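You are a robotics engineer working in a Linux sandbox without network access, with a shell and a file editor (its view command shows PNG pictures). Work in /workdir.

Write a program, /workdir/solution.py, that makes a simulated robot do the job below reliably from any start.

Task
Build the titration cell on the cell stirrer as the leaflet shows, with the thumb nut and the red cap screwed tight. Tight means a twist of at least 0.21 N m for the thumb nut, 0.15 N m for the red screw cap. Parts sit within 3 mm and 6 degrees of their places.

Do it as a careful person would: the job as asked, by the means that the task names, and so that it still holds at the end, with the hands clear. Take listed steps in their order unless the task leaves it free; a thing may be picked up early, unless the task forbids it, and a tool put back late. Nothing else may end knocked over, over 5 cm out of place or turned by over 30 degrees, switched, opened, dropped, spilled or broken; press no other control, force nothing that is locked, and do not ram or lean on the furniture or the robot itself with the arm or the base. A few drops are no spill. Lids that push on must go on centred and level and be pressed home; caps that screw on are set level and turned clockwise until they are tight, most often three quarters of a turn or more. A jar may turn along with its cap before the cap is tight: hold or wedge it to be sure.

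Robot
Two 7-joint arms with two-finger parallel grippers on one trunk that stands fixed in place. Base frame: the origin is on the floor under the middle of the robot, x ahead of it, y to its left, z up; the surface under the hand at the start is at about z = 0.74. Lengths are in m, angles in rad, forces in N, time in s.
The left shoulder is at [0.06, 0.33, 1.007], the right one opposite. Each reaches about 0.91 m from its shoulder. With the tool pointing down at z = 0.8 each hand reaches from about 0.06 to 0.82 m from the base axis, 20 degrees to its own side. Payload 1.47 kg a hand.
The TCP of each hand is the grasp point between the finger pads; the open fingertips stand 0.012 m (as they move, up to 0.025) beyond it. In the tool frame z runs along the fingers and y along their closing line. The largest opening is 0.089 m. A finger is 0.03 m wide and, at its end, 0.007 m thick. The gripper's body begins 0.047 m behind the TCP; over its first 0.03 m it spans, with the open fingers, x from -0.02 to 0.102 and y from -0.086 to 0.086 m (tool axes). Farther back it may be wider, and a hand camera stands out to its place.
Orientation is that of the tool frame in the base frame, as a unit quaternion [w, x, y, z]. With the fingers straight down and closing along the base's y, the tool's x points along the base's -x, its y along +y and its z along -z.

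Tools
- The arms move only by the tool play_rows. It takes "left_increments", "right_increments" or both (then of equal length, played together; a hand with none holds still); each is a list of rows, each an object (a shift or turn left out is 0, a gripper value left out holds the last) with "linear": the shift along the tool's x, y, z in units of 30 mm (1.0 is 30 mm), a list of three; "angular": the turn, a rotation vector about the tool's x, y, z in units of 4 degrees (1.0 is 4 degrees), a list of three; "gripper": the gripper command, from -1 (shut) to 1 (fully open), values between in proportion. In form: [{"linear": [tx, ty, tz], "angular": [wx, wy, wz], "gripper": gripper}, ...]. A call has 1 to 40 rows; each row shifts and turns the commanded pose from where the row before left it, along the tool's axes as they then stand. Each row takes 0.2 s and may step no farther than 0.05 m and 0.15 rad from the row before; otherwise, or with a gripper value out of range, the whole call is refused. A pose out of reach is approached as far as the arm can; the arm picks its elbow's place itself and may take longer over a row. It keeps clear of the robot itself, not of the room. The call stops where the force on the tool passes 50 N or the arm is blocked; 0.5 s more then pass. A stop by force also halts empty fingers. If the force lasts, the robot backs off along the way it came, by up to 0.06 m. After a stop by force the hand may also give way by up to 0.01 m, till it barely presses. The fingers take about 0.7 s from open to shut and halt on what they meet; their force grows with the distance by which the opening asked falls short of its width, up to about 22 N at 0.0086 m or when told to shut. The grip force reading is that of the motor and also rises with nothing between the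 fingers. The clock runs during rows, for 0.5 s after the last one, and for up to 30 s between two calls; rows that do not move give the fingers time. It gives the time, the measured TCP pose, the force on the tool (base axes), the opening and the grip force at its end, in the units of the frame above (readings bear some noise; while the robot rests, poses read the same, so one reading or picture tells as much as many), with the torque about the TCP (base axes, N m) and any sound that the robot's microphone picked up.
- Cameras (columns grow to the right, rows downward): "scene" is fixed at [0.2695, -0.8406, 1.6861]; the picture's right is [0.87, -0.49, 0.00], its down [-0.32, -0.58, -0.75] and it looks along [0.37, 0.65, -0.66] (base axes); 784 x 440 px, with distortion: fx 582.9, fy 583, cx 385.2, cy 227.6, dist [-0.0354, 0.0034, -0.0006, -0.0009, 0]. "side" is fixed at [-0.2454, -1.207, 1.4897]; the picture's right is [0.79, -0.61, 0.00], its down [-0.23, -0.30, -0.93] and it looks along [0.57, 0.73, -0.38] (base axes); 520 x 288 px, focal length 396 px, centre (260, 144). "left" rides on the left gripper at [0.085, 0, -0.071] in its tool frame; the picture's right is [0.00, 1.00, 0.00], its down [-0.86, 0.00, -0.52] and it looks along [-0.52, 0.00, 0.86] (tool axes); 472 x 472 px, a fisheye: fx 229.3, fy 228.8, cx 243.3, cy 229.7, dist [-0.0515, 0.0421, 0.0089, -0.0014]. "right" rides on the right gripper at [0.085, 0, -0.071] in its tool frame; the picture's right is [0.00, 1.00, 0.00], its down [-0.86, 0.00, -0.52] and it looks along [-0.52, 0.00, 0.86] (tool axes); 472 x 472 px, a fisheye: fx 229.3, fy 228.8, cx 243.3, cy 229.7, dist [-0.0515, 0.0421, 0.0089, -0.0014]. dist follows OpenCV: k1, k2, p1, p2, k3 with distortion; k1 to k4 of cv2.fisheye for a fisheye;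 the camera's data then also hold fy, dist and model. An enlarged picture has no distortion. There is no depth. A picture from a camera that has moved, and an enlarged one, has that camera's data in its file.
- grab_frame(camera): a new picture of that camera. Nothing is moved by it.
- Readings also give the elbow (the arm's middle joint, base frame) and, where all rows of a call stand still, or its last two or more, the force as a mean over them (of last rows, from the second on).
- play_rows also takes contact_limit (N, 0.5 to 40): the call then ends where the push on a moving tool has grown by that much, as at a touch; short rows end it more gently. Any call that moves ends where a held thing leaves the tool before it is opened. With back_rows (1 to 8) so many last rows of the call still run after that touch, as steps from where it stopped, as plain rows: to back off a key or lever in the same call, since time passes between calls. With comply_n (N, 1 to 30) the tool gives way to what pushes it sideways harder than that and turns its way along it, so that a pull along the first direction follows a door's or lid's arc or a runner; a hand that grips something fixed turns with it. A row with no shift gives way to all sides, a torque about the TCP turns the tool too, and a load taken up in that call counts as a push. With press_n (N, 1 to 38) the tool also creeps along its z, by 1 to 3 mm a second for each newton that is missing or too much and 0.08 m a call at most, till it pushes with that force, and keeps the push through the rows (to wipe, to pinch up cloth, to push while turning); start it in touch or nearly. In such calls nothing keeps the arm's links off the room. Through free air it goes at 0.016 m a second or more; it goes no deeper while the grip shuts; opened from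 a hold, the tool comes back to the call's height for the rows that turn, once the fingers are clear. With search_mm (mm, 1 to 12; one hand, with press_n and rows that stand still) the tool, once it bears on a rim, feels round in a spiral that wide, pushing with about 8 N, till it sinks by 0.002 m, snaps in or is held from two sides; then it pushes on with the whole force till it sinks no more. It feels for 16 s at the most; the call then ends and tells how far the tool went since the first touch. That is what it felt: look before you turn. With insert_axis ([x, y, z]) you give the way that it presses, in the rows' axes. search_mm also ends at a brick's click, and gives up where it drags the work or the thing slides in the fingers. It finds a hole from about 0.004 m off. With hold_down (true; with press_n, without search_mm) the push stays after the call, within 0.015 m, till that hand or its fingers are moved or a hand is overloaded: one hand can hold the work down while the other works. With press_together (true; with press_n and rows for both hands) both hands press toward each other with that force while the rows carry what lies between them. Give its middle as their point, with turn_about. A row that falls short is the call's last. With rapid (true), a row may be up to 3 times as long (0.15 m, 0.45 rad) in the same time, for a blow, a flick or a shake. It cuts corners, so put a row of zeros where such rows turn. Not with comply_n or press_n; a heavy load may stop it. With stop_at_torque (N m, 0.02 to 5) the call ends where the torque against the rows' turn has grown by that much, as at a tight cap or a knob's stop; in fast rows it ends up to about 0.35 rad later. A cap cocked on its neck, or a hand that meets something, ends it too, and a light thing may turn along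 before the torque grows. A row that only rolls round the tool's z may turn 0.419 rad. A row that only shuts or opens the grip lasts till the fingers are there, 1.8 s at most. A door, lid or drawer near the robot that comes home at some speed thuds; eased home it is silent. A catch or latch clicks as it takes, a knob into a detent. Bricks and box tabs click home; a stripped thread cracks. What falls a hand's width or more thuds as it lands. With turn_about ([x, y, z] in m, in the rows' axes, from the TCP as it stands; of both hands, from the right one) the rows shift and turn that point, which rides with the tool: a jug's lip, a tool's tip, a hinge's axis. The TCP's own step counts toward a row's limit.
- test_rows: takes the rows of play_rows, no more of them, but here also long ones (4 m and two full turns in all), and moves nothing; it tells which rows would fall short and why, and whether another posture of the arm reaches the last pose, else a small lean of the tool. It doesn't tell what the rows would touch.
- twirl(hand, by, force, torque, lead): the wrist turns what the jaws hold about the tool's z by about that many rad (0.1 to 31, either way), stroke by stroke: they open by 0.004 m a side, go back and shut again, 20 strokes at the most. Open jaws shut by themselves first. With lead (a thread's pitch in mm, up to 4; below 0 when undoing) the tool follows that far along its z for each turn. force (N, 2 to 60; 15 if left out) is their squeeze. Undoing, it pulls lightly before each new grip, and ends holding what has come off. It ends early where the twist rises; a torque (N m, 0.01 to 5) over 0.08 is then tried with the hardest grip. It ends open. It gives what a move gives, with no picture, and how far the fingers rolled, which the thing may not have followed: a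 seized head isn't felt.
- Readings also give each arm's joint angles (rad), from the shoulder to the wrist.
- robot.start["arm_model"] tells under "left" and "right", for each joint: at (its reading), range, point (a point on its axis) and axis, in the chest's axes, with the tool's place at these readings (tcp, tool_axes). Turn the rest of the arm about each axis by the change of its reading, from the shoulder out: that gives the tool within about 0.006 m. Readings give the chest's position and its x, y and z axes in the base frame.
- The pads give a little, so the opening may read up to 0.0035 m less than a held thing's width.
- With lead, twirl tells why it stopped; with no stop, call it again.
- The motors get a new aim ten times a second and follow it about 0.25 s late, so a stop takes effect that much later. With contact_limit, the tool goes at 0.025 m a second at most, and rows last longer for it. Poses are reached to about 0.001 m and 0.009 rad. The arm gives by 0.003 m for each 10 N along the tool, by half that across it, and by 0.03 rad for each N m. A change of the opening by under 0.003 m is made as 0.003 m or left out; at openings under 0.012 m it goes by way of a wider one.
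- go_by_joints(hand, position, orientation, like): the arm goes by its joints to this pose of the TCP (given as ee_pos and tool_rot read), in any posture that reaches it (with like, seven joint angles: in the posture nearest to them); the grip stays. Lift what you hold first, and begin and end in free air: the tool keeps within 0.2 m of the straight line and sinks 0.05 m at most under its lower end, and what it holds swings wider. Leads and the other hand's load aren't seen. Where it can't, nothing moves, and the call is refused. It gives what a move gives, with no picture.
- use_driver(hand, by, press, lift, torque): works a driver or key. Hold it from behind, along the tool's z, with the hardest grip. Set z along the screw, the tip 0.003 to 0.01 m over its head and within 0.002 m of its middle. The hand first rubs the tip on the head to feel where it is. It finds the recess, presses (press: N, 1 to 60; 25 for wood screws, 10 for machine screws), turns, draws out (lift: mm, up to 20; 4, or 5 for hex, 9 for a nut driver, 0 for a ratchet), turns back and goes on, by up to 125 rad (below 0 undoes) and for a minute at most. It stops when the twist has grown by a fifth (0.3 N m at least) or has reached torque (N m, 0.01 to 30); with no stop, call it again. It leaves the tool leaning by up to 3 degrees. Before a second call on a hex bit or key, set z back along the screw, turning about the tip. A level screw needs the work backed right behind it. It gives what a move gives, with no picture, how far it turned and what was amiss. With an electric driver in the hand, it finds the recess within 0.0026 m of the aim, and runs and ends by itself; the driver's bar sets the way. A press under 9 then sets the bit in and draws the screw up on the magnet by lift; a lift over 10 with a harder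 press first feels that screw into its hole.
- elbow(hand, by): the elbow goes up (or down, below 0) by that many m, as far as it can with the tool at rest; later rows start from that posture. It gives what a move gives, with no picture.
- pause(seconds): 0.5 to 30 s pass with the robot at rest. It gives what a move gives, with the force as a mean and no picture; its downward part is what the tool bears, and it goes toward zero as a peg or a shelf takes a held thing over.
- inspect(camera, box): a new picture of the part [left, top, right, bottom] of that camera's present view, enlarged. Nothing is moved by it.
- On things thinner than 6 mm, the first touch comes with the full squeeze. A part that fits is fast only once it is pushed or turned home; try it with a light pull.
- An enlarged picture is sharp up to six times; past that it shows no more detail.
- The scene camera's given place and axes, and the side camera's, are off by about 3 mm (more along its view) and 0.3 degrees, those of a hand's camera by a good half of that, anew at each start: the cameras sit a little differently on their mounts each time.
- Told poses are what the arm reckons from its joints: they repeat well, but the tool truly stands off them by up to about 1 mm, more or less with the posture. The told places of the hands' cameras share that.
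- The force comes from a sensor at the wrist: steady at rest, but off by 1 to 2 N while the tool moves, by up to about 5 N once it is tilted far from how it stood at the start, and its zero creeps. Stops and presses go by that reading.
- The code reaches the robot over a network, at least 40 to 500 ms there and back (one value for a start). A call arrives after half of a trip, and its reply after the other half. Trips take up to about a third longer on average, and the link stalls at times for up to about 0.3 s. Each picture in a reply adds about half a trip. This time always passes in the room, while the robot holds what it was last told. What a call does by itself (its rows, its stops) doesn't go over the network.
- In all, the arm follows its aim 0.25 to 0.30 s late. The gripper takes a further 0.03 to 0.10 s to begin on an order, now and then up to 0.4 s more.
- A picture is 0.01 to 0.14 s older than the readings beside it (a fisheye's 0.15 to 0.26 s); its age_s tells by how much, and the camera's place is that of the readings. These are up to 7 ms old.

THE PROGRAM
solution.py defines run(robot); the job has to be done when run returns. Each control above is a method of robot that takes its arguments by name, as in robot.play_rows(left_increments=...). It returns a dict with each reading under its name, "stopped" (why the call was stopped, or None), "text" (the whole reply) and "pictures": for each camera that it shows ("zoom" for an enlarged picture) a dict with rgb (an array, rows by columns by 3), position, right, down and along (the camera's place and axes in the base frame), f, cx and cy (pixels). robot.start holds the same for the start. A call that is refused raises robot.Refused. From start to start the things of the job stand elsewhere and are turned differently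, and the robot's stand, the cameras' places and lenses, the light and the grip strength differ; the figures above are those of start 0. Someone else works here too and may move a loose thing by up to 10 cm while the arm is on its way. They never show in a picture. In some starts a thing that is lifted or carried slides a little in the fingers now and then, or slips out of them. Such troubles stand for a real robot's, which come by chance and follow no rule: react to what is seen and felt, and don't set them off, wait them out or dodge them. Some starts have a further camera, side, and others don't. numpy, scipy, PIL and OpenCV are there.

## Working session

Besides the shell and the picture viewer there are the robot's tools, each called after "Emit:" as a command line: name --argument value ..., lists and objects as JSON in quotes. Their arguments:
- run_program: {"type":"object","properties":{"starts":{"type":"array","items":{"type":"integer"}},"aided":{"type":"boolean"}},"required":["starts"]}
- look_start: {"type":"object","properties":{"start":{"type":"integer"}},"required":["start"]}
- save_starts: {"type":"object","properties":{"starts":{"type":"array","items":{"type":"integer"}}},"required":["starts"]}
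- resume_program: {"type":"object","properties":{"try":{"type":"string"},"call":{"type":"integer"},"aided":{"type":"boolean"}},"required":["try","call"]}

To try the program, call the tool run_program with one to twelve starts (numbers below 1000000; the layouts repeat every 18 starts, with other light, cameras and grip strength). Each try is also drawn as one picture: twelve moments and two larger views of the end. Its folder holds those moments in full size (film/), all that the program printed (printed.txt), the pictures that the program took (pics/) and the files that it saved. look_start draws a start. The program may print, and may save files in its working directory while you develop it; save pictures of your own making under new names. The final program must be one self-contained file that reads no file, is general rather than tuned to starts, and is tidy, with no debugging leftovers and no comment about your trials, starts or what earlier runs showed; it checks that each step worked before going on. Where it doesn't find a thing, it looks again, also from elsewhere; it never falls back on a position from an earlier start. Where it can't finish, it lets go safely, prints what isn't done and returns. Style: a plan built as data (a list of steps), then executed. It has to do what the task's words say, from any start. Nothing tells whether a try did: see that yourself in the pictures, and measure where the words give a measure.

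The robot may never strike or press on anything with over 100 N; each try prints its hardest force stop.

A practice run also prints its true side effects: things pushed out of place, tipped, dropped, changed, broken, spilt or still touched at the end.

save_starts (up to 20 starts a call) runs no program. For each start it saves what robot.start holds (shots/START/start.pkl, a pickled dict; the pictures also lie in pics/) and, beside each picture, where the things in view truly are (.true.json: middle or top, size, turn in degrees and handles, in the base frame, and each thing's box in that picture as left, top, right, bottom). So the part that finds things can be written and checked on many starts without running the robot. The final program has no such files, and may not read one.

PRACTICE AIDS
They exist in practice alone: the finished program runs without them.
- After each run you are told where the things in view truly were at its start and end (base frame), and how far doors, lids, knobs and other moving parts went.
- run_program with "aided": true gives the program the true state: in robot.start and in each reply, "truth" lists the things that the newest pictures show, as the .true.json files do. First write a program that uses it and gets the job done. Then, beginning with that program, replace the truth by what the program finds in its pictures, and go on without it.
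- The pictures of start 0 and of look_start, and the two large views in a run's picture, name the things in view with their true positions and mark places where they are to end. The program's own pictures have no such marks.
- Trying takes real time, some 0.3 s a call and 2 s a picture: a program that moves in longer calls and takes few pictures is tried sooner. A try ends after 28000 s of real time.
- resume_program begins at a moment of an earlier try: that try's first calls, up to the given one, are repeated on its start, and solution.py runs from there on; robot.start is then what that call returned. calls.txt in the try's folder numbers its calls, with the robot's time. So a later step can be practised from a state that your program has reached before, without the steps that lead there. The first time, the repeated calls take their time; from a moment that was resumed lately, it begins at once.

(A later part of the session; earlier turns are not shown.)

```bash
cd /workdir; ls; wc -l src/*.py; cat mk.sh; cat src/a_base.py src/b_parts.py
```

```text
cal1.py
cal2.py
ch1.py
col.py
dev.py
dsc.py
e1.py
e10.py
e11.py
e2.py
e3.py
e4.py
e5.py
e6.py
e7.py
e8.py
e9.py
ed.py
ev.py
fing.py
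fing2.py
fit2.py
fitlid.py
harness.py
lay.py
lg.sh
lidst.py
mk.sh
mkres.py
mo.py
mont.py
ortho.py
p1.py
p2.py
pics
pk.py
prog.py
runs
rv.py
s1.py
s2.py
s3.py
s4.py
s5.py
s6.py
s7.py
s8.py
s9.py
se1.py
se2.py
se3.py
shots
solution.py
solution_safe_0330.py
src
src_bak_0010
src_bak_0200
src_bak_0330
src_bak_0610
st1.py
st2.py
st3.py
st_a.txt
start0
su1.py
su2.py
su3.py
su3a.txt
su3b.txt
su4.py
su5.py
su5a.txt
su5b.txt
su6.py
summ.py
sv1.py
t.py
t1.py
t10.py
t11.py
t12.py
t2.py
t3.py
t4.py
t5.py
t6.py
t7.py
t8.py
t9.py
tc.py
tf.py
tf_a.txt
tf_b.txt
tm.py
tm2.py
tm_a.txt
tm_b.txt
tn.py
tn_a.txt
tn_b.txt
tp.py
tp_a.txt
tp_b.txt
tq.py
tq2.py
tq3.py
tr.py
tr_a.txt
trk.py
tv.py
tw.py
v
v1.py
x1.py
x10.py
x11.py
x12.py
x13.py
x14.py
x15.py
x2.py
x3.py
x4.py
x5.py
x6.py
x7.py
x8.py
x9.py
   75 src/a_base.py
  223 src/b_parts.py
  150 src/c_vision.py
  237 src/d_hand.py
  300 src/e_room.py
  374 src/f_job.py
  262 src/g_steps.py
 1621 total
#!/bin/bash
cd /workdir; cat src/[a-z]_*.py > prog.py; if [ "$1" = final ]; then cp prog.py solution.py; else cat prog.py harness.py > solution.py; fi; python -c "import ast;ast.parse(open('solution.py').read())"; wc -l prog.py
"""Builds the titration cell on its stirrer, as the leaflet shows.

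Shapes are given in mm in a thing's own frame; all else is in m and rad. A pose is a 4 x 4 matrix in the base frame.
"""
import itertools
from dataclasses import dataclass
from functools import cache, cached_property

import cv2
import numpy as np
from scipy.spatial.transform import Rotation

MM = 1e-3
UP = np.array([0.0, 0.0, 1.0])
TABLE = 0.74
BENCH = np.array([[0.28, -0.46], [0.92, 0.47]])     # the part of the table where the kit may stand
LEFT_WALL, FRONT_WALL = 0.49, 0.99


class Trouble(Exception):
    """Something did not go as it should have."""


class Refusal(Trouble):
    """The robot would not begin a move."""


# ---------------------------------------------------------------- poses

def pose_of(position=(0.0, 0.0, 0.0), rotvec=(0.0, 0.0, 0.0)):
    """Poses from positions and rotation vectors; either may be an array of them."""
    position, rotvec = np.broadcast_arrays(np.asarray(position, float), np.asarray(rotvec, float))
    pose = np.tile(np.eye(4), position.shape[:-1] + (1, 1))
    pose[..., :3, :3] = Rotation.from_rotvec(rotvec.reshape(-1, 3).copy()).as_matrix().reshape(rotvec.shape + (3,))
    pose[..., :3, 3] = position
    return pose


def spin(angle):
    """Turns about the z axis."""
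    return pose_of(rotvec=np.multiply.outer(angle, UP))


def lift(height):
    """Shifts along the z axis."""
    return pose_of(np.multiply.outer(height, UP))


def attitude(heading, lean):
    """The tool with its camera toward `heading` and its fingers leaning that way from straight down."""
    return spin(heading) @ np.diag([1.0, -1.0, -1.0, 1.0]) @ pose_of(rotvec=np.multiply.outer(lean, [0, 1, 0]))


def carry(pose, points):
    """Points given in the frame of one or more poses, in the outer frame."""
    return points @ np.swapaxes(pose[..., :3, :3], -1, -2).copy() + pose[..., None, :3, 3]


def lies(pose):
    """Whether a part's axis is far from the vertical."""
    return abs(pose[2, 2]) < 0.9


def rotvec_of(pose):
    return Rotation.from_matrix(pose[..., :3, :3]).as_rotvec()


def lattice(low, high, spacing=np.inf):
    """Points that fill the box between two corners; only its corners if no spacing is given."""
    counts = np.maximum(2, np.ceil(np.abs(np.subtract(high, low)) / spacing) + 1).astype(int)
    axes = [np.unique(np.linspace(a, b, n)) for a, b, n in zip(low, high, counts)]
    return np.stack(np.meshgrid(*axes, indexing="ij"), -1).reshape(-1, len(axes))


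inverse, norm = np.linalg.inv, np.linalg.norm


# ---------------------------------------------------------------- the kit

FAR = 0.025     # a gap of this size is as good as any
UPWARD = 3      # a hand at work knows its height this many times better than its place


@dataclass(frozen=True)
class Solid:
    """An upright prism whose outline is a circle or, with `half`, a rounded rectangle."""
    radius: float
    bottom: float
    top: float
    shade: str = ""             # how it stands out in a picture, if it is looked for
    at: tuple = (0, 0)
    half: tuple = (0, 0)
    wall: float = np.inf        # its thickness, if it is a tube
    hole: bool = False

    def outline(self, count):
        """Points round the outline, and the normals there that lead out of the material."""
        angle = (np.arange(count) + 0.5) * 2 * np.pi / count
        ray = np.stack([np.cos(angle), np.sin(angle)], 1)
        if any(self.half):
            ray *= np.add(self.half, self.radius) / np.abs(ray).max(1, keepdims=True)
        core = np.clip(ray, np.negative(self.half), self.half)
        normal = (ray - core) / norm(ray - core, axis=1, keepdims=True)
        return (self.at + core + self.radius * normal) * MM, -normal if self.hole else normal

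    def probes(self, eyes, scale, count):
        """For each eye, points just inside and just outside of the edge that it shows, and what each pair counts."""
        point, normal = self.outline(count)
        sight = eyes[:, None, :2] - point
        facing = np.clip(4 * (sight * normal).sum(2) / np.hypot(sight[..., 0], sight[..., 1]), -1, 1)
        height = MM * (self.top + self.bottom - facing * (self.top - self.bottom))[..., None] / 2 * UP
        steps = -min(scale, self.wall * MM / 2), scale
        return [np.c_[point + step * normal, np.zeros(count)] + height for step in steps], 1.0

    @staticmethod
    def contrast(difference):
        return np.tanh(1.5 * difference)

    def hull(self, levels=2):
        """Points on its side."""
        return np.concatenate([np.c_[self.outline(20)[0], np.full(20, z * MM)]
                               for z in np.linspace(self.bottom, self.top, levels)])

    def gap(self, points, at_work):
        """Distance of points from it, with the room under it filled in.

        To a hand in transit a tube is filled too; to one at work it is hollow, and gaps over it count for more.
        """
        x, y, z = points.T / MM
        beside = np.hypot(np.maximum(np.abs(x - self.at[0]) - self.half[0], 0),
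                          np.maximum(np.abs(y - self.at[1]) - self.half[1], 0)) - self.radius
        over = z - self.top
        if at_work:
            beside, over = np.maximum(beside, -beside - self.wall), UPWARD * over
        return MM * np.where((beside > 0) & (over > 0), np.hypot(beside, over), np.maximum(beside, over))


class Contours:
    """The rims and side lines of a round part that rests at some pose. Any change of colour across them counts."""
    shade = "colour"

    def __init__(self, kind, frame):
        rims = [(x, y, z * MM, -y, x, 0) for solid in kind.solids for z in (solid.bottom, solid.top)
                for x, y in solid.outline(int(2 * solid.radius) + 4)[0]]
        sides = [(0, side * solid.radius * MM, z * MM, *UP) for solid in kind.body for side in (-1, 1)
                 for z in np.arange(solid.bottom + 1.5, solid.top, 3)]
        self.points, self.tangents = np.hsplit(np.array(rims + sides, np.float32), 2)
        self.body, self.frame = kind.body, frame

    def probes(self, eyes, scale, count):
        """For each eye, points to either side of the lines, and what each pair counts: nothing if it is hidden."""
        x, y, z = carry(inverse(self.frame), eyes).T
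        facing = self.frame @ spin(np.arctan2(y, x))
        sights = np.c_[np.hypot(x, y), 0 * y, z].astype(np.float32)[:, None] - self.points
        sights /= norm(sights, axis=2, keepdims=True)
        x, y, z = np.moveaxis(self.points / MM + np.multiply.outer(np.float32([1.5, 4, 8, 14]), sights), 3, 0)
        hidden = np.any([(np.hypot(x, y) < solid.radius - 0.3) & (z > solid.bottom + 0.3) & (z < solid.top - 0.3)
                         for solid in self.body], (0, 1))
        across = np.cross(self.tangents, sights)
        across *= scale / norm(across, axis=2, keepdims=True).clip(1e-9)
        return [carry(facing, self.points + side * across) for side in (-1, 1)], ~hidden * count / len(self.points)

    @staticmethod
    def contrast(difference):
        return 1.5 * np.tanh(8 * norm(difference, axis=2)) - 0.5


@dataclass(frozen=True)
class Grip:
    """The round band by which a part is held: its width, and the heights between which the fingers may lie."""
    width: float
    floor: float
    top: float
    at: tuple = (0, 0)


@dataclass(frozen=True)
class Kind:
    solids: tuple
    grip: Grip = None
    grain: float = 3.0          # the spacing at which a search cannot miss it
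    fallen: Contours = None     # of a part that has fallen: what it shows

    @cached_property
    def frame(self):
        """The pose of the part's upright frame."""
        return self.fallen.frame if self.fallen else np.eye(4)

    @cached_property
    def body(self):
        return [solid for solid in self.solids if not solid.hole]

    @cached_property
    def edges(self):
        return [self.fallen] if self.fallen else [solid for solid in self.solids if solid.shade]

    @cached_property
    def points(self):
        return np.concatenate([solid.hull(4) for solid in self.body])

    @cached_property
    def corners(self):
        return lattice(self.points.min(0), self.points.max(0))

    @cached_property
    def rim(self):
        """Points on the upper edges by which it is known."""
        return np.concatenate([solid.hull()[20::2] for solid in (self.body if self.fallen else self.edges)])

    @cached_property
    def height(self):
        return self.points[:, 2].max()

    @cached_property
    def extent(self):
        return norm(self.points[:, :2], axis=1).max()

    @cached_property
    def round(self):
        return not any(any(solid.at + solid.half) for solid in self.solids)

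    @cached_property
    def steady(self):
        return self.height < 4 * self.extent

    def gap(self, pose, points, at_work):
        """Distance of points from such a thing, where that is small enough to matter."""
        corners = carry(pose, self.corners)
        (low_x, low_y, _), (high_x, high_y, high_z) = corners.min(0) - FAR, corners.max(0) + FAR
        x, y, z = points.T
        near = np.flatnonzero((x > low_x) & (x < high_x) & (y > low_y) & (y < high_y) & (z < high_z))
        local = carry(inverse(pose).astype(np.float32), points[near])
        gaps = np.full(len(points), FAR, np.float32)
        gaps[near] = np.min([solid.gap(local, at_work) for solid in self.body], 0)
        return gaps


def tube(radius, wall, bottom, top, shade):
    return Solid(radius, bottom, top, shade, wall=wall), Solid(radius - wall, bottom, top, shade, wall=wall, hole=True)


def fallen(kind, tilt):
    """A part whose top leans `tilt` degrees toward x, in a level frame under the middle of its widest band."""
    band, solids = max(kind.body, key=lambda solid: solid.radius), []
    frame = pose_of(rotvec=np.radians([0, tilt, 0])) @ lift(-(band.bottom + band.top) / 2 * MM)
    frame = lift(-carry(frame, kind.points)[:, 2].min()) @ frame
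    for solid in kind.body:
        x, _, z = carry(frame, solid.hull()).T / MM
        corner = max(1.0, solid.radius * abs(frame[2, 2]))
        half = max(0, round(np.ptp(x) / 2 - corner)), round(solid.radius - corner)
        solids.append(Solid(corner, 0, z.max(), at=(round(x.mean()), 0), half=half))
    return Kind(tuple(solids), Grip(kind.grip.width, 1.5, band.radius), fallen=Contours(kind, frame))


POST, NECK, WIDE_PORT, LEFT_PORT, RIGHT_PORT = (0, 68), (0, -26.4), (0, 20.8), (-25.5, -2.2), (25.5, -2.2)
NARROW_SLEEVE = Kind((Solid(6.6, 0, 12), Solid(9.5, 12, 21, "pale"), Solid(5.2, 0, 21, hole=True)),
                     Grip(19, 13.2, 21))
KINDS = {
    "stirrer": Kind((*tube(29.2, 5.3, 42, 58, "dark"), Solid(3, 42, 42, "pale", (0, 18), (51, 71)),
                     Solid(3, 0, 40, "", (0, 18), (52, 72)), Solid(7, 42, 141, at=POST), Solid(4, 141, 181, at=POST))),
    "rack": Kind((Solid(2, 0, 34, "wood", half=(80, 44)),), grain=10),
    "leaflet": Kind((Solid(1, 0, 0, "paper", half=(209, 152)), Solid(15, 0, 15, half=(209, 152))), grain=20),
    "glass": Kind((Solid(22.5, 0, 30, wall=3), Solid(38, 40, 100, wall=3), *tube(38.1, 3.3, 100, 100, "rim")),
                  Grip(76, 72, 100)),
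    "disc": Kind((Solid(8, 0, 11), Solid(9.6, 1.7, 10.3, "yellow")), Grip(20, 3, 11), grain=4),
    "lid": Kind((Solid(43.2, 1.5, 18.7, "blue"), Solid(11.2, 15, 34.1, "blue", POST), Solid(9, 19, 41, at=NECK),
                 Solid(2, 10, 19, at=(0, 52), half=(12, 10)), Solid(11.2, 17.5, 20.5, "blue", WIDE_PORT, hole=True),
                 *(Solid(7.1, 17.5, 20.5, "blue", port, hole=True) for port in (LEFT_PORT, RIGHT_PORT))),
                Grip(18, 22, 41, NECK), grain=6),
    "thumb nut": Kind((Solid(9, 0, 4), Solid(13.9, 4, 15.5, "dark"), Solid(4.3, 0, 15.5, hole=True)),
                      Grip(28, 2.5, 16), grain=4),
    "septum": Kind((Solid(4.5, 0, 7), Solid(8.6, 7.5, 14.8, "mauve")), Grip(17, 8.2, 15)),
    "red cap": Kind((Solid(13.4, 0.5, 19, "red"), Solid(12, 19, 22), Solid(10.5, 0.5, 19, hole=True),
                     Solid(5, 19, 22, hole=True)), Grip(27, 5, 20), grain=4),
    "left sleeve": NARROW_SLEEVE,
    "right sleeve": NARROW_SLEEVE,
    "wide sleeve": Kind((Solid(10.6, 0, 12), Solid(13.5, 12, 21, "pale"), Solid(9.2, 0, 21, hole=True)),
                        Grip(27, 13.2, 21)),
    "black electrode": Kind((Solid(4.5, 0, 64), Solid(7.6, 65, 94, "dark"), Solid(5, 96, 103, "yellow")),
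                            Grip(15, 74, 95)),
    "gas tube": Kind((Solid(4.5, 0, 64), Solid(7.4, 64.7, 89.3, "purple"), Solid(3.3, 90, 100)),
                     Grip(15, 72, 90)),
    "generator": Kind((Solid(8.5, 0, 45), Solid(8.5, 45, 64), Solid(11.8, 64.6, 90, "green")), Grip(24, 72, 90),
                      grain=4),
    "drying tube": Kind((Solid(5.3, 0, 12), Solid(11, 12, 52), Solid(8.5, 52, 62, "pale")), Grip(22, 30, 52)),
}
# how a part stands out when it has fallen, and at what tilts it may come to rest
FALLS = {"disc": ("yellow", 90), "thumb nut": ("dark", 90, 180), "red cap": ("red", 90, 180),
         "septum": ("mauve", 58, 90, 180), "left sleeve": ("pale", 74, 90, 180), "right sleeve": ("pale", 74, 90, 180),
         "wide sleeve": ("pale", 78, 90, 180), "black electrode": ("dark", 87), "gas tube": ("purple", 87),
         "generator": ("green", 87), "drying tube": ("orange", 90)}
KINDS.update({f"{name} at {tilt} degrees": fallen(KINDS[name], tilt) for name in FALLS for tilt in FALLS[name][1:]})
LOOSE = ("stirrer", "rack", "leaflet", "glass", "disc", "lid", "thumb nut", "red cap", "generator")
RACKED = {"wide sleeve": (-60, -26, 22), "left sleeve": (-20, -26, 22), "right sleeve": (20, -26, 22),
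          "septum": (60, -26, 27), "drying tube": (-20, 26, 22), "black electrode": (20, 26, 4),
          "gas tube": (60, 26, 4)}
RACK_TOP, HALF_TURNS = 34 * MM, spin(np.array([0, np.pi]))
LEAFLET_STANCE = pose_of((0, 0, 0.1325), (np.radians(60), 0, 0))
```

```bash
cd /workdir; cat src/c_vision.py
```

```text
# ---------------------------------------------------------------- seeing

# the logarithms of red over green and of blue over green, next to those of the table
HUES = {"blue": (-0.35, 0.51), "red": (1.0, -0.04), "yellow": (0.15, -0.8), "green": (-0.5, -0.26),
        "purple": (0.3, 0.42), "orange": (0.2, -0.2), "wood": (0.11, -0.26)}


class View:
    """An enlarged picture from a hand's camera. `screens` are point sets whose hulls hide what lies behind them."""

    def __init__(self, picture, camera, screens, white=None):
        self.eye, self.focal = camera[:3, 3], picture["f"]
        lens = np.array([[self.focal, 0, picture["cx"]], [0, self.focal, picture["cy"]], [0, 0, 1]])
        self.lens = lens @ inverse(camera)[:3]
        self.open = np.ones(picture["rgb"].shape[:2], np.float32)
        for points in screens:
            pixels = carry(self.lens, points)
            pixels = pixels[pixels[:, 2] > 0.005]
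            if len(pixels):
                hull = cv2.convexHull((pixels[:, :2] / pixels[:, 2:]).astype(np.int32))
                cv2.fillConvexPoly(self.open, hull, 0)
        log = np.log(cv2.GaussianBlur(picture["rgb"].astype(np.float32), (0, 0), 0.8) + 6)
        self.white = np.median(log[:len(log) * 2 // 3], (0, 1)) if white is None else white
        red, green, blue = np.moveaxis(log - self.white, 2, 0)
        self.tint, self.light = (red - green) + 1j * (blue - green), (red + green + blue) / 3
        self.shades = {}

    def shade(self, name, blur):
        """A picture in which what is `name` stands about 1 over its surroundings."""
        if (name, blur) not in self.shades:
            if name in HUES:
                match = self.tint / complex(*HUES[name])
                image = np.clip(match.real - np.abs(match.imag), 0, 1.3)
            elif name == "rim":
                image = 3 * self.light + 8 * self.tint.real - 28 * self.tint.imag
            elif name == "paper":
                ink = np.clip((cv2.blur(self.light, (7, 7)) - self.light - 0.05) / 0.02, 0, 3)
                cream = -cv2.blur(self.tint.imag, (7, 7)) / 0.1
                image = (ink + np.clip(cream, -0.5, 1)) * (cream < 2)
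            elif name == "colour":
                image = np.dstack([self.light, 2 * self.tint.real, 2 * self.tint.imag])
            elif name == "mauve":
                image = -6 * np.abs(self.tint - complex(0.03, 0.125)).clip(0.03)
            else:
                by_light, by_tint = {"dark": (-1.5, -2.0), "pale": (4.0, -3.0)}[name]
                image = by_light * self.light + by_tint * np.abs(self.tint)
            self.shades[name, blur] = cv2.GaussianBlur(image.astype(np.float32), (0, 0), blur)
        return self.shades[name, blur]

    def sample(self, image, poses, points):
        """An image's values at points (one set for each pose), and whether these are in plain view."""
        u, v, depth = np.moveaxis(carry((self.lens @ poses).astype(np.float32), points.astype(np.float32)), 2, 0)
        u, v = u / np.maximum(depth, 1e-3), v / np.maximum(depth, 1e-3)
        return cv2.remap(image, u, v, cv2.INTER_LINEAR), cv2.remap(self.open, u, v, cv2.INTER_NEAREST)


def likeness(views, edges, poses, scale, count=32):
    """How well the pictures show these edges for each pose, from -1 to 1, judged `scale` to either side of them."""
    total, seen = np.zeros(len(poses)), np.zeros(len(poses))
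    for view in views:
        pixels = carry(view.lens, poses[:, :3, 3])
        inside = np.abs(pixels[:, :2] / pixels[:, 2:] - len(view.open) / 2).max(1) < 1.5 * len(view.open)
        chosen = np.flatnonzero(inside & (pixels[:, 2] > 0))
        for some in np.array_split(chosen, len(chosen) // 5000 + 1) if len(chosen) else ():
            blur = max(0.5, round(0.8 * scale * view.focal / np.median(pixels[chosen, 2])) / 2)
            eye = np.einsum("nji,nj->ni", poses[some, :3, :3], view.eye - poses[some, :3, 3])
            for edge in edges:
                image, (sides, weight) = view.shade(edge.shade, blur), edge.probes(eye, scale, count)
                (inner, inner_seen), (outer, outer_seen) = (view.sample(image, poses[some], side) for side in sides)
                weight = weight * inner_seen * outer_seen
                total[some] += (edge.contrast(inner - outer) * weight).sum(1)
                seen[some] += weight.sum(1)
    return 1.4 * total / (seen + 0.4 * count * len(edges))


def nudged(pose, steps):
    """The pose shifted by steps[:, :3] and turned about its own origin by steps[:, 3:], along the base's axes."""
    poses = pose_of(rotvec=steps[:, 3:]) @ pose
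    poses[:, :3, 3] = pose[:3, 3] + steps[:, :3]
    return poses


def ways_on_table(kind):
    return np.eye(6)[:2] if kind.round else np.eye(6)[[0, 1, 5]] / [[1], [1], [kind.extent]]


def refine(views, edges, pose, ways, scales):
    """Climbs from a pose to the one that the pictures show best; gives it with its likeness."""
    steps = np.array(list(itertools.product((0, -1, 1), repeat=len(ways)))) @ ways
    for scale in scales:
        for stride in (scale / 2, scale / 5, scale / 12):
            for _ in range(6):
                poses = nudged(pose, steps * stride)
                scores = likeness(views, edges, poses, scale)
                pose = poses[scores.argmax()]
                if scores.argmax() == 0:
                    break
    return pose, scores.max()


def search(views, kind, stance, area):
    """Poses for a thing that stands like `stance` somewhere in an area, with their likenesses; the best first."""
    grain, edges = kind.grain * MM, kind.edges
    yaws = np.zeros(1) if kind.round else np.arange(-np.pi, np.pi, min(grain / kind.extent * 1.5, 0.2))
    centred = [solid for solid in edges if not any(solid.at + solid.half)]
    places = lattice(*area, grain)
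    poses = np.repeat((spin(np.zeros(1) if centred else yaws[yaws < 0]) @ stance)[:, None], len(places), 1)
    poses[..., :2, 3] = places
    scores = np.array([likeness(views, centred or edges, turned, grain, 16 if centred else 32) for turned in poses])
    scores, found = scores.max(0), []
    for _ in range(6):
        if np.isfinite(scores.max()):
            place = places[scores.argmax()]
            scores[norm(places - place, axis=1) < 3 * grain] = -np.inf
            turned = spin(yaws) @ stance
            turned[:, :2, 3] = place
            best = turned[likeness(views, edges, turned, grain).argmax()]
            found.append(refine(views, edges, best, ways_on_table(kind), (grain, grain / 2)))
    return sorted(found, key=lambda pair: -pair[1])


def suspects(views, name):
    """Where the bench shows a part, or a patch of its shade if it may have toppled; the likeliest first."""
    kinds = [KINDS[name]] + [Kind((Solid(10, 7, 13, shade),), grain=8) for shade in FALLS.get(name, ())[:1]]
    finds = [find for kind in kinds for find in search(views, kind, lift(TABLE), BENCH)[:2]]
    return sorted(finds, key=lambda pair: -pair[1])


def fit_fallen(views, name, near):
    """The pose of a part that has fallen onto the floor of `near`, within a few mm of that; with its likeness."""
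    places, finds = pose_of(near[:3, 3] + MM * lattice((-9, -9, 0), (9, 9, 0), 3)), []
    for kind in (fallen(KINDS[name], tilt) for tilt in (0, *FALLS[name][1:])):
        sectors = np.zeros((1, 1)) if kind.round else np.radians(np.arange(0, 360, 6)).reshape(4, -1)
        for yaws in sectors:
            poses = (places[:, None] @ spin(yaws[::3 if kind.extent < 0.02 else 1])).reshape(-1, 4, 4)
            pose = poses[likeness(views, kind.edges, poses, 2.5 * MM).argmax()]
            pose, score = refine(views, kind.edges, pose, ways_on_table(kind), (1.5 * MM, 0.7 * MM))
            finds.append((pose @ kind.frame, score))
    return max(finds, key=lambda pair: pair[1])


def stances(name):
    """The names of a part in the ways it may come to rest."""
    return [stance for stance in KINDS if stance.partition(" at ")[0] == name]


def stance_at(name, pose):
    return min(stances(name), key=lambda stance: abs(KINDS[stance].frame[2, 2] - pose[2, 2]))
```

```bash
cd /workdir; cat src/d_hand.py
```

```text
# ---------------------------------------------------------------- hands and arms

CAMERA = np.array([85.0, 0.0, -71.0]) * MM
MOUNT = pose_of(CAMERA, (0, np.radians(-31.12), 0)) @ spin(np.pi / 2)      # its axes: right, down and along
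FULL_OPENING = 0.089
ELBOW_LIMIT = 0.356     # farther to the left, the elbow may meet the wall


def fingertip(opening):
    """How far the fingertips stand beyond the TCP."""
    return np.sqrt(0.055 ** 2 - (opening / 2 - 0.0095) ** 2) - 0.030


def finger_boxes(opening):
    """Plates, spines, knuckles and linkages of both fingers, as pairs of corners in the tool frame."""
    boxes = [[(-16, 0, -40), (16, 7, 0)], [(-8.3, 7, -40), (8.3, 13.5, -8)], [(-14, 2, -58), (14, 17, -39)]]
    boxes += [[(-14, 10 + 7 * k, -80), (14, 17 + 7 * k, -44 - 6.5 * k)] for k in (1, 2, 3, 4)]
    boxes = MM * np.array(boxes) + (0, opening / 2, fingertip(opening))
    return np.sort(np.concatenate([boxes, boxes * (1, -1, 1)]), axis=1)


PALM, *BACK_OF_HAND = MM * np.array([[(-22, -51, -150), (38, 51, -47)], [(-58, -19, -125), (-33, 19, -82)],
                                     [(75, -16, -104), (115, 16, -66)], [(-50, -50, -290), (50, 50, -150)]])


def hand_points(opening, spacing):
    """Points on those faces of the hand and the wrist that may look down, sparser toward the back."""
    faces = []
    for low, high in (*finger_boxes(opening), PALM, *BACK_OF_HAND):
        step = spacing * max(1.0, (PALM[1, 2] - high[2]) / 0.03 + 1) * np.array([1, 1, 1.6])
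        faces += [lattice((*low[:2], high[2]), high, step), lattice(low, (low[0], *high[1:]), step),
                  lattice((high[0], *low[1:]), high, 2 * step)]
    return np.concatenate(faces)


def camera_equations(tools, point):
    """Least squares for a camera's error, given looks at one point from several tool poses.

    Gives the normal matrix, and how the error would shift the point's apparent place from the mean, in each look.
    """
    rays, axes = (point - carry(tools, CAMERA[None])), np.swapaxes(tools[:, :3, :3], 1, 2)
    moves = np.concatenate([axes, np.cross(axes, rays)], 1)
    shifts = np.swapaxes(moves[..., 2:] * rays[..., :2] / rays[..., 2:] - moves[..., :2], 1, 2)
    shifts = (shifts - shifts.mean(0)).reshape(-1, 6)
    return shifts.T @ shifts + np.diag((0.2 * MM / np.repeat([2 * MM, 0.003], 3)) ** 2), shifts


class Kinematics:
    """Joint angles and poses of one arm. Postures are solved with the elbow upright, in the arm's own plane."""

    def __init__(self, model, chest):
        self.told = np.array(model["at"])
        self.points = np.array(model["point"]) + chest
        self.axes = np.array(model["axis"]) / norm(model["axis"], axis=1, keepdims=True)
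        self.tool = pose_of(np.add(model["tcp"], chest), Rotation.from_matrix(model["tool_axes"]).inv().as_rotvec())

    def forward(self, angles):
        """For rows of angles: the tool's poses, and a point on each joint's axis with that axis."""
        pose, points, axes = np.tile(np.eye(4), (len(angles), 1, 1)), [], []
        for point, axis, change in zip(self.points, self.axes, (angles - self.told).T):
            points.append(carry(pose, point[None])[:, 0])
            axes.append(pose[:, :3, :3] @ axis)
            pose = pose @ pose_of(point, np.outer(change, axis)) @ pose_of(-point)
        return pose @ self.tool, np.stack(points, 1), np.stack(axes, 1)

    def solve(self, poses):
        """Angles for poses, and how much each posture strains the arm (infinite if it is out of reach)."""
        shape, poses = poses.shape[:-2], poses.reshape(-1, 4, 4)
        wrist = poses[:, :3, 3] - 0.247 * poses[:, :3, 2] - self.points[0]
        angles = np.tile([0.0, 0.2, 0.0, 1.6, 0.0, 1.2, 0.0], (len(poses), 1))
        angles[:, 0] = np.arctan2(wrist[:, 1], wrist[:, 0]) * self.axes[0, 2]
        tool, _, axes = self.forward(angles)
        wanted = inverse(tool) @ poses
        angles[:, 6] = np.arctan2(wanted[:, 1, 0], wanted[:, 0, 0]) * (axes[:, 6] * tool[:, :3, 2]).sum(1)
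        for _ in range(14):
            tool, points, axes = self.forward(angles)
            error = np.c_[poses[:, :3, 3] - tool[:, :3, 3], 0.25 * rotvec_of(poses @ inverse(tool))]
            moves = np.concatenate([np.cross(axes, tool[:, None, :3, 3] - points), 0.25 * axes], 2)
            moves[:, 2] = 0
            damped = np.swapaxes(moves, 1, 2) @ moves + 1e-4 * np.eye(6)
            step = (moves @ np.linalg.solve(damped, error[..., None]))[..., 0]
            angles += step * 0.4 / np.abs(step).max(1, keepdims=True).clip(0.4)
        elbow, bend, roll = angles[:, 3], angles[:, 5], np.abs(angles[:, 6])
        # how near the arm is to each of its limits: 1 at the limit, 0 where it is at ease
        near = np.max([(0.8 - elbow) / 0.25, (elbow - 2.6) / 0.3, (0.4 - bend) / 0.25, (roll - 2.2) / 0.5,
                       (points[:, 3, 1] - ELBOW_LIMIT) / 0.012 + 1], 0).clip(0)
        strain = 3 * (1.1 - elbow).clip(0) + 0.1 * roll + 8 * near ** 2
        strain[(near > 1) | (norm(error, axis=1) > MM)] = np.inf
        return angles.reshape(shape + (7,)), strain.reshape(shape)


@dataclass
class Load:
    """A part in a hand. A place is what it stands on (None for the table) and its pose on that."""
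    name: str
    in_hand: np.ndarray     # its pose in the tool frame
    origin: tuple           # the place that it was taken from
    target: tuple = None    # the place that it is bound for

    @property
    def kind(self):
        return KINDS[self.name]


class Arm:
    """The moves, the touch and the sight of one arm."""

    def __init__(self, robot, side, readings):
        self.robot, self.side, self.readings = robot, side, readings
        self.kinematics = Kinematics(robot.start["arm_model"][side], robot.start["chest position"])
        self.outward = 1 if side == "left" else -1
        self.home = pose_of((0.22, 0.33 * self.outward, 1.15)) @ attitude(0.0, 0.26)
        self.hub = pose_of((0.45, 0.28 * self.outward, 1.12)) @ attitude(0.0, 0.26)
        self.mount = MOUNT                          # the camera's pose in the tool frame
        self.white = None                           # the table's colour, as this camera shows it
        self.load = None                            # the part that it holds
        self.aim = self.pose                        # the commanded pose

    def read(self, what):
        return np.array(self.readings[f"{self.side}_{what}"])

    @property
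    def pose(self):
        return pose_of(self.read("ee_pos"), Rotation.from_quat(np.roll(self.read("tool_rot"), -1)).as_rotvec())

    @property
    def holds(self):
        return self.load is not None and self.read("width") / MM > self.load.kind.grip.width - 5

    def call(self, control, may_stop=False, **arguments):
        try:
            reply = getattr(self.robot, control)(**arguments)
        except self.robot.Refused as refusal:
            raise Refusal(f"the {self.side} arm refused a move: {refusal}") from refusal
        self.readings.update(reply)
        if reply["stopped"]:
            self.aim = self.pose
        if self.load and not self.holds:
            raise Trouble(f"the {self.load.name} slipped out of the fingers")
        if reply["stopped"] and not may_stop:
            raise Trouble(f"the {self.side} arm was stopped: {reply['stopped']}")
        return reply

    def play(self, rows, **options):
        """Plays rows; tells whether one of the options ended them early."""
        may_stop = bool(options.keys() - {"turn_about"})
        for first in range(0, len(rows), 40):
            arguments = {f"{self.side}_increments": rows[first:first + 40], **options}
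            if self.call("play_rows", may_stop, **arguments)["stopped"]:
                return True
        return False

    def follow(self, poses, **options):
        """Moves the tool through poses, one row for each."""
        steps, self.aim = inverse(np.r_[[self.aim], poses[:-1]]) @ poses, poses[-1]
        rows = [{"linear": (step[:3, 3] / 0.03).tolist(), "angular": (rotvec_of(step) / np.radians(4)).tolist()}
                for step in steps]
        return self.play(rows, **options)

    def glide(self, goal, stride=0.015, **options):
        """Moves the tool along a straight line."""
        shift, turn = (goal - self.aim)[:3, 3], rotvec_of(goal @ inverse(self.aim))
        count = int(max(norm(shift) / stride, norm(turn) / 0.12)) + 1
        return self.follow(nudged(self.aim, np.outer(np.arange(1, count + 1) / count, np.r_[shift, turn])), **options)

    def sink_to(self, height, force=5.0):
        """Lowers the TCP gently to a height or to a touch; gives how far short of the height it is."""
        far = lift(height - self.aim[2, 3]) @ self.aim
        if self.aim[2, 3] - height < 0.03 or not self.glide(lift(0.018) @ far, 0.005, contact_limit=force):
            self.glide(far, 0.003, contact_limit=force)
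        return self.pose[2, 3] - height

    def feel(self):
        """Feels round for the hole under the held part and lets the part sink into it."""
        self.play([{}] * 8, press_n=8, search_mm=4, insert_axis=(-self.aim[2, :3]).tolist())
        self.aim = self.pose

    def press_along(self, shift, force):
        """Presses down on what the held part touches and moves sideways meanwhile."""
        count = int(norm(shift) / MM) + 1
        rows = [{}] * 5 + [{"linear": (shift @ self.aim[:3, :3] / count / 0.03).tolist()}] * count + [{}] * 2
        self.play(rows, press_n=force, insert_axis=(-self.aim[2, :3]).tolist())
        self.aim = self.pose

    def ease(self, idle):
        """Rises until the tool no longer presses; `idle` is what it bears in free air."""
        for _ in range(5):
            push = self.read("wrist_force")[2] - idle
            if push > 1.2:
                self.glide(lift(0.45 * MM * push) @ self.aim)
        self.aim = self.pose

    def turn(self, pivot, angle, **options):
        """Turns the tool clockwise about the vertical through a point of the tool frame."""
        count = int(abs(angle) / 0.135) + 1
        row = {"angular": (-self.aim[2, :3] * angle / count / np.radians(4)).tolist()}
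        stopped = self.play([row] * count, turn_about=pivot.tolist(), **options)
        self.aim = self.pose
        return stopped

    def twist(self, pivot):
        """The torque that the tool feels about the vertical through a point of the tool frame."""
        return (self.read("wrist_torque") - np.cross(self.pose[:3, :3] @ pivot, self.read("wrist_force")))[2]

    def swing(self, pose, angles):
        quaternion = np.roll(Rotation.from_matrix(pose[:3, :3]).as_quat(), 1)
        self.call("go_by_joints", hand=self.side, position=pose[:3, 3].tolist(), orientation=quaternion.tolist(),
                  like=angles.tolist())
        self.aim = pose

    def open_to(self, opening):
        self.play([{"gripper": float(np.clip(2 * opening / FULL_OPENING - 1, -1, 1))}])

    def rest(self):
        self.call("pause", seconds=0.5)

    def screens(self, with_load=True):
        """Outlines of what the hand and its load hide from the camera."""
        boxes = [*finger_boxes(self.read("width")), PALM]
        hulls = [lattice(box.min(0) - MM, box.max(0) + MM) for box in boxes]
        if self.load and with_load:
            hulls += [carry(self.load.in_hand, solid.hull()) for solid in self.load.kind.body]
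        return [carry(self.pose, hull) for hull in hulls]

    def look(self, points, margin, screens=()):
        """An enlarged picture that takes in the points and a margin round them."""
        lens, camera = self.robot.start["pictures"][self.side], self.pose @ self.mount
        right, down, along = carry(inverse(camera), points).T
        aside = np.hypot(right, down) + 1e-9
        pixels = np.c_[right, down] * (lens["f"] * np.arctan2(aside, along) / aside)[:, None] + (lens["cx"], lens["cy"])
        half = np.clip(np.ptp(pixels, axis=0).max() / 2 + lens["f"] * margin / np.hypot(aside, along).mean(), 40, 140)
        middle = np.clip((pixels.min(0) + pixels.max(0)) / 2, half, len(lens["rgb"]) - half)
        corner, size = (middle - half).astype(int), int(2 * half)
        picture = self.call("inspect", camera=self.side, box=np.r_[corner, corner + size].tolist())["pictures"]["zoom"]
        return View(picture, camera, screens, self.white)
```

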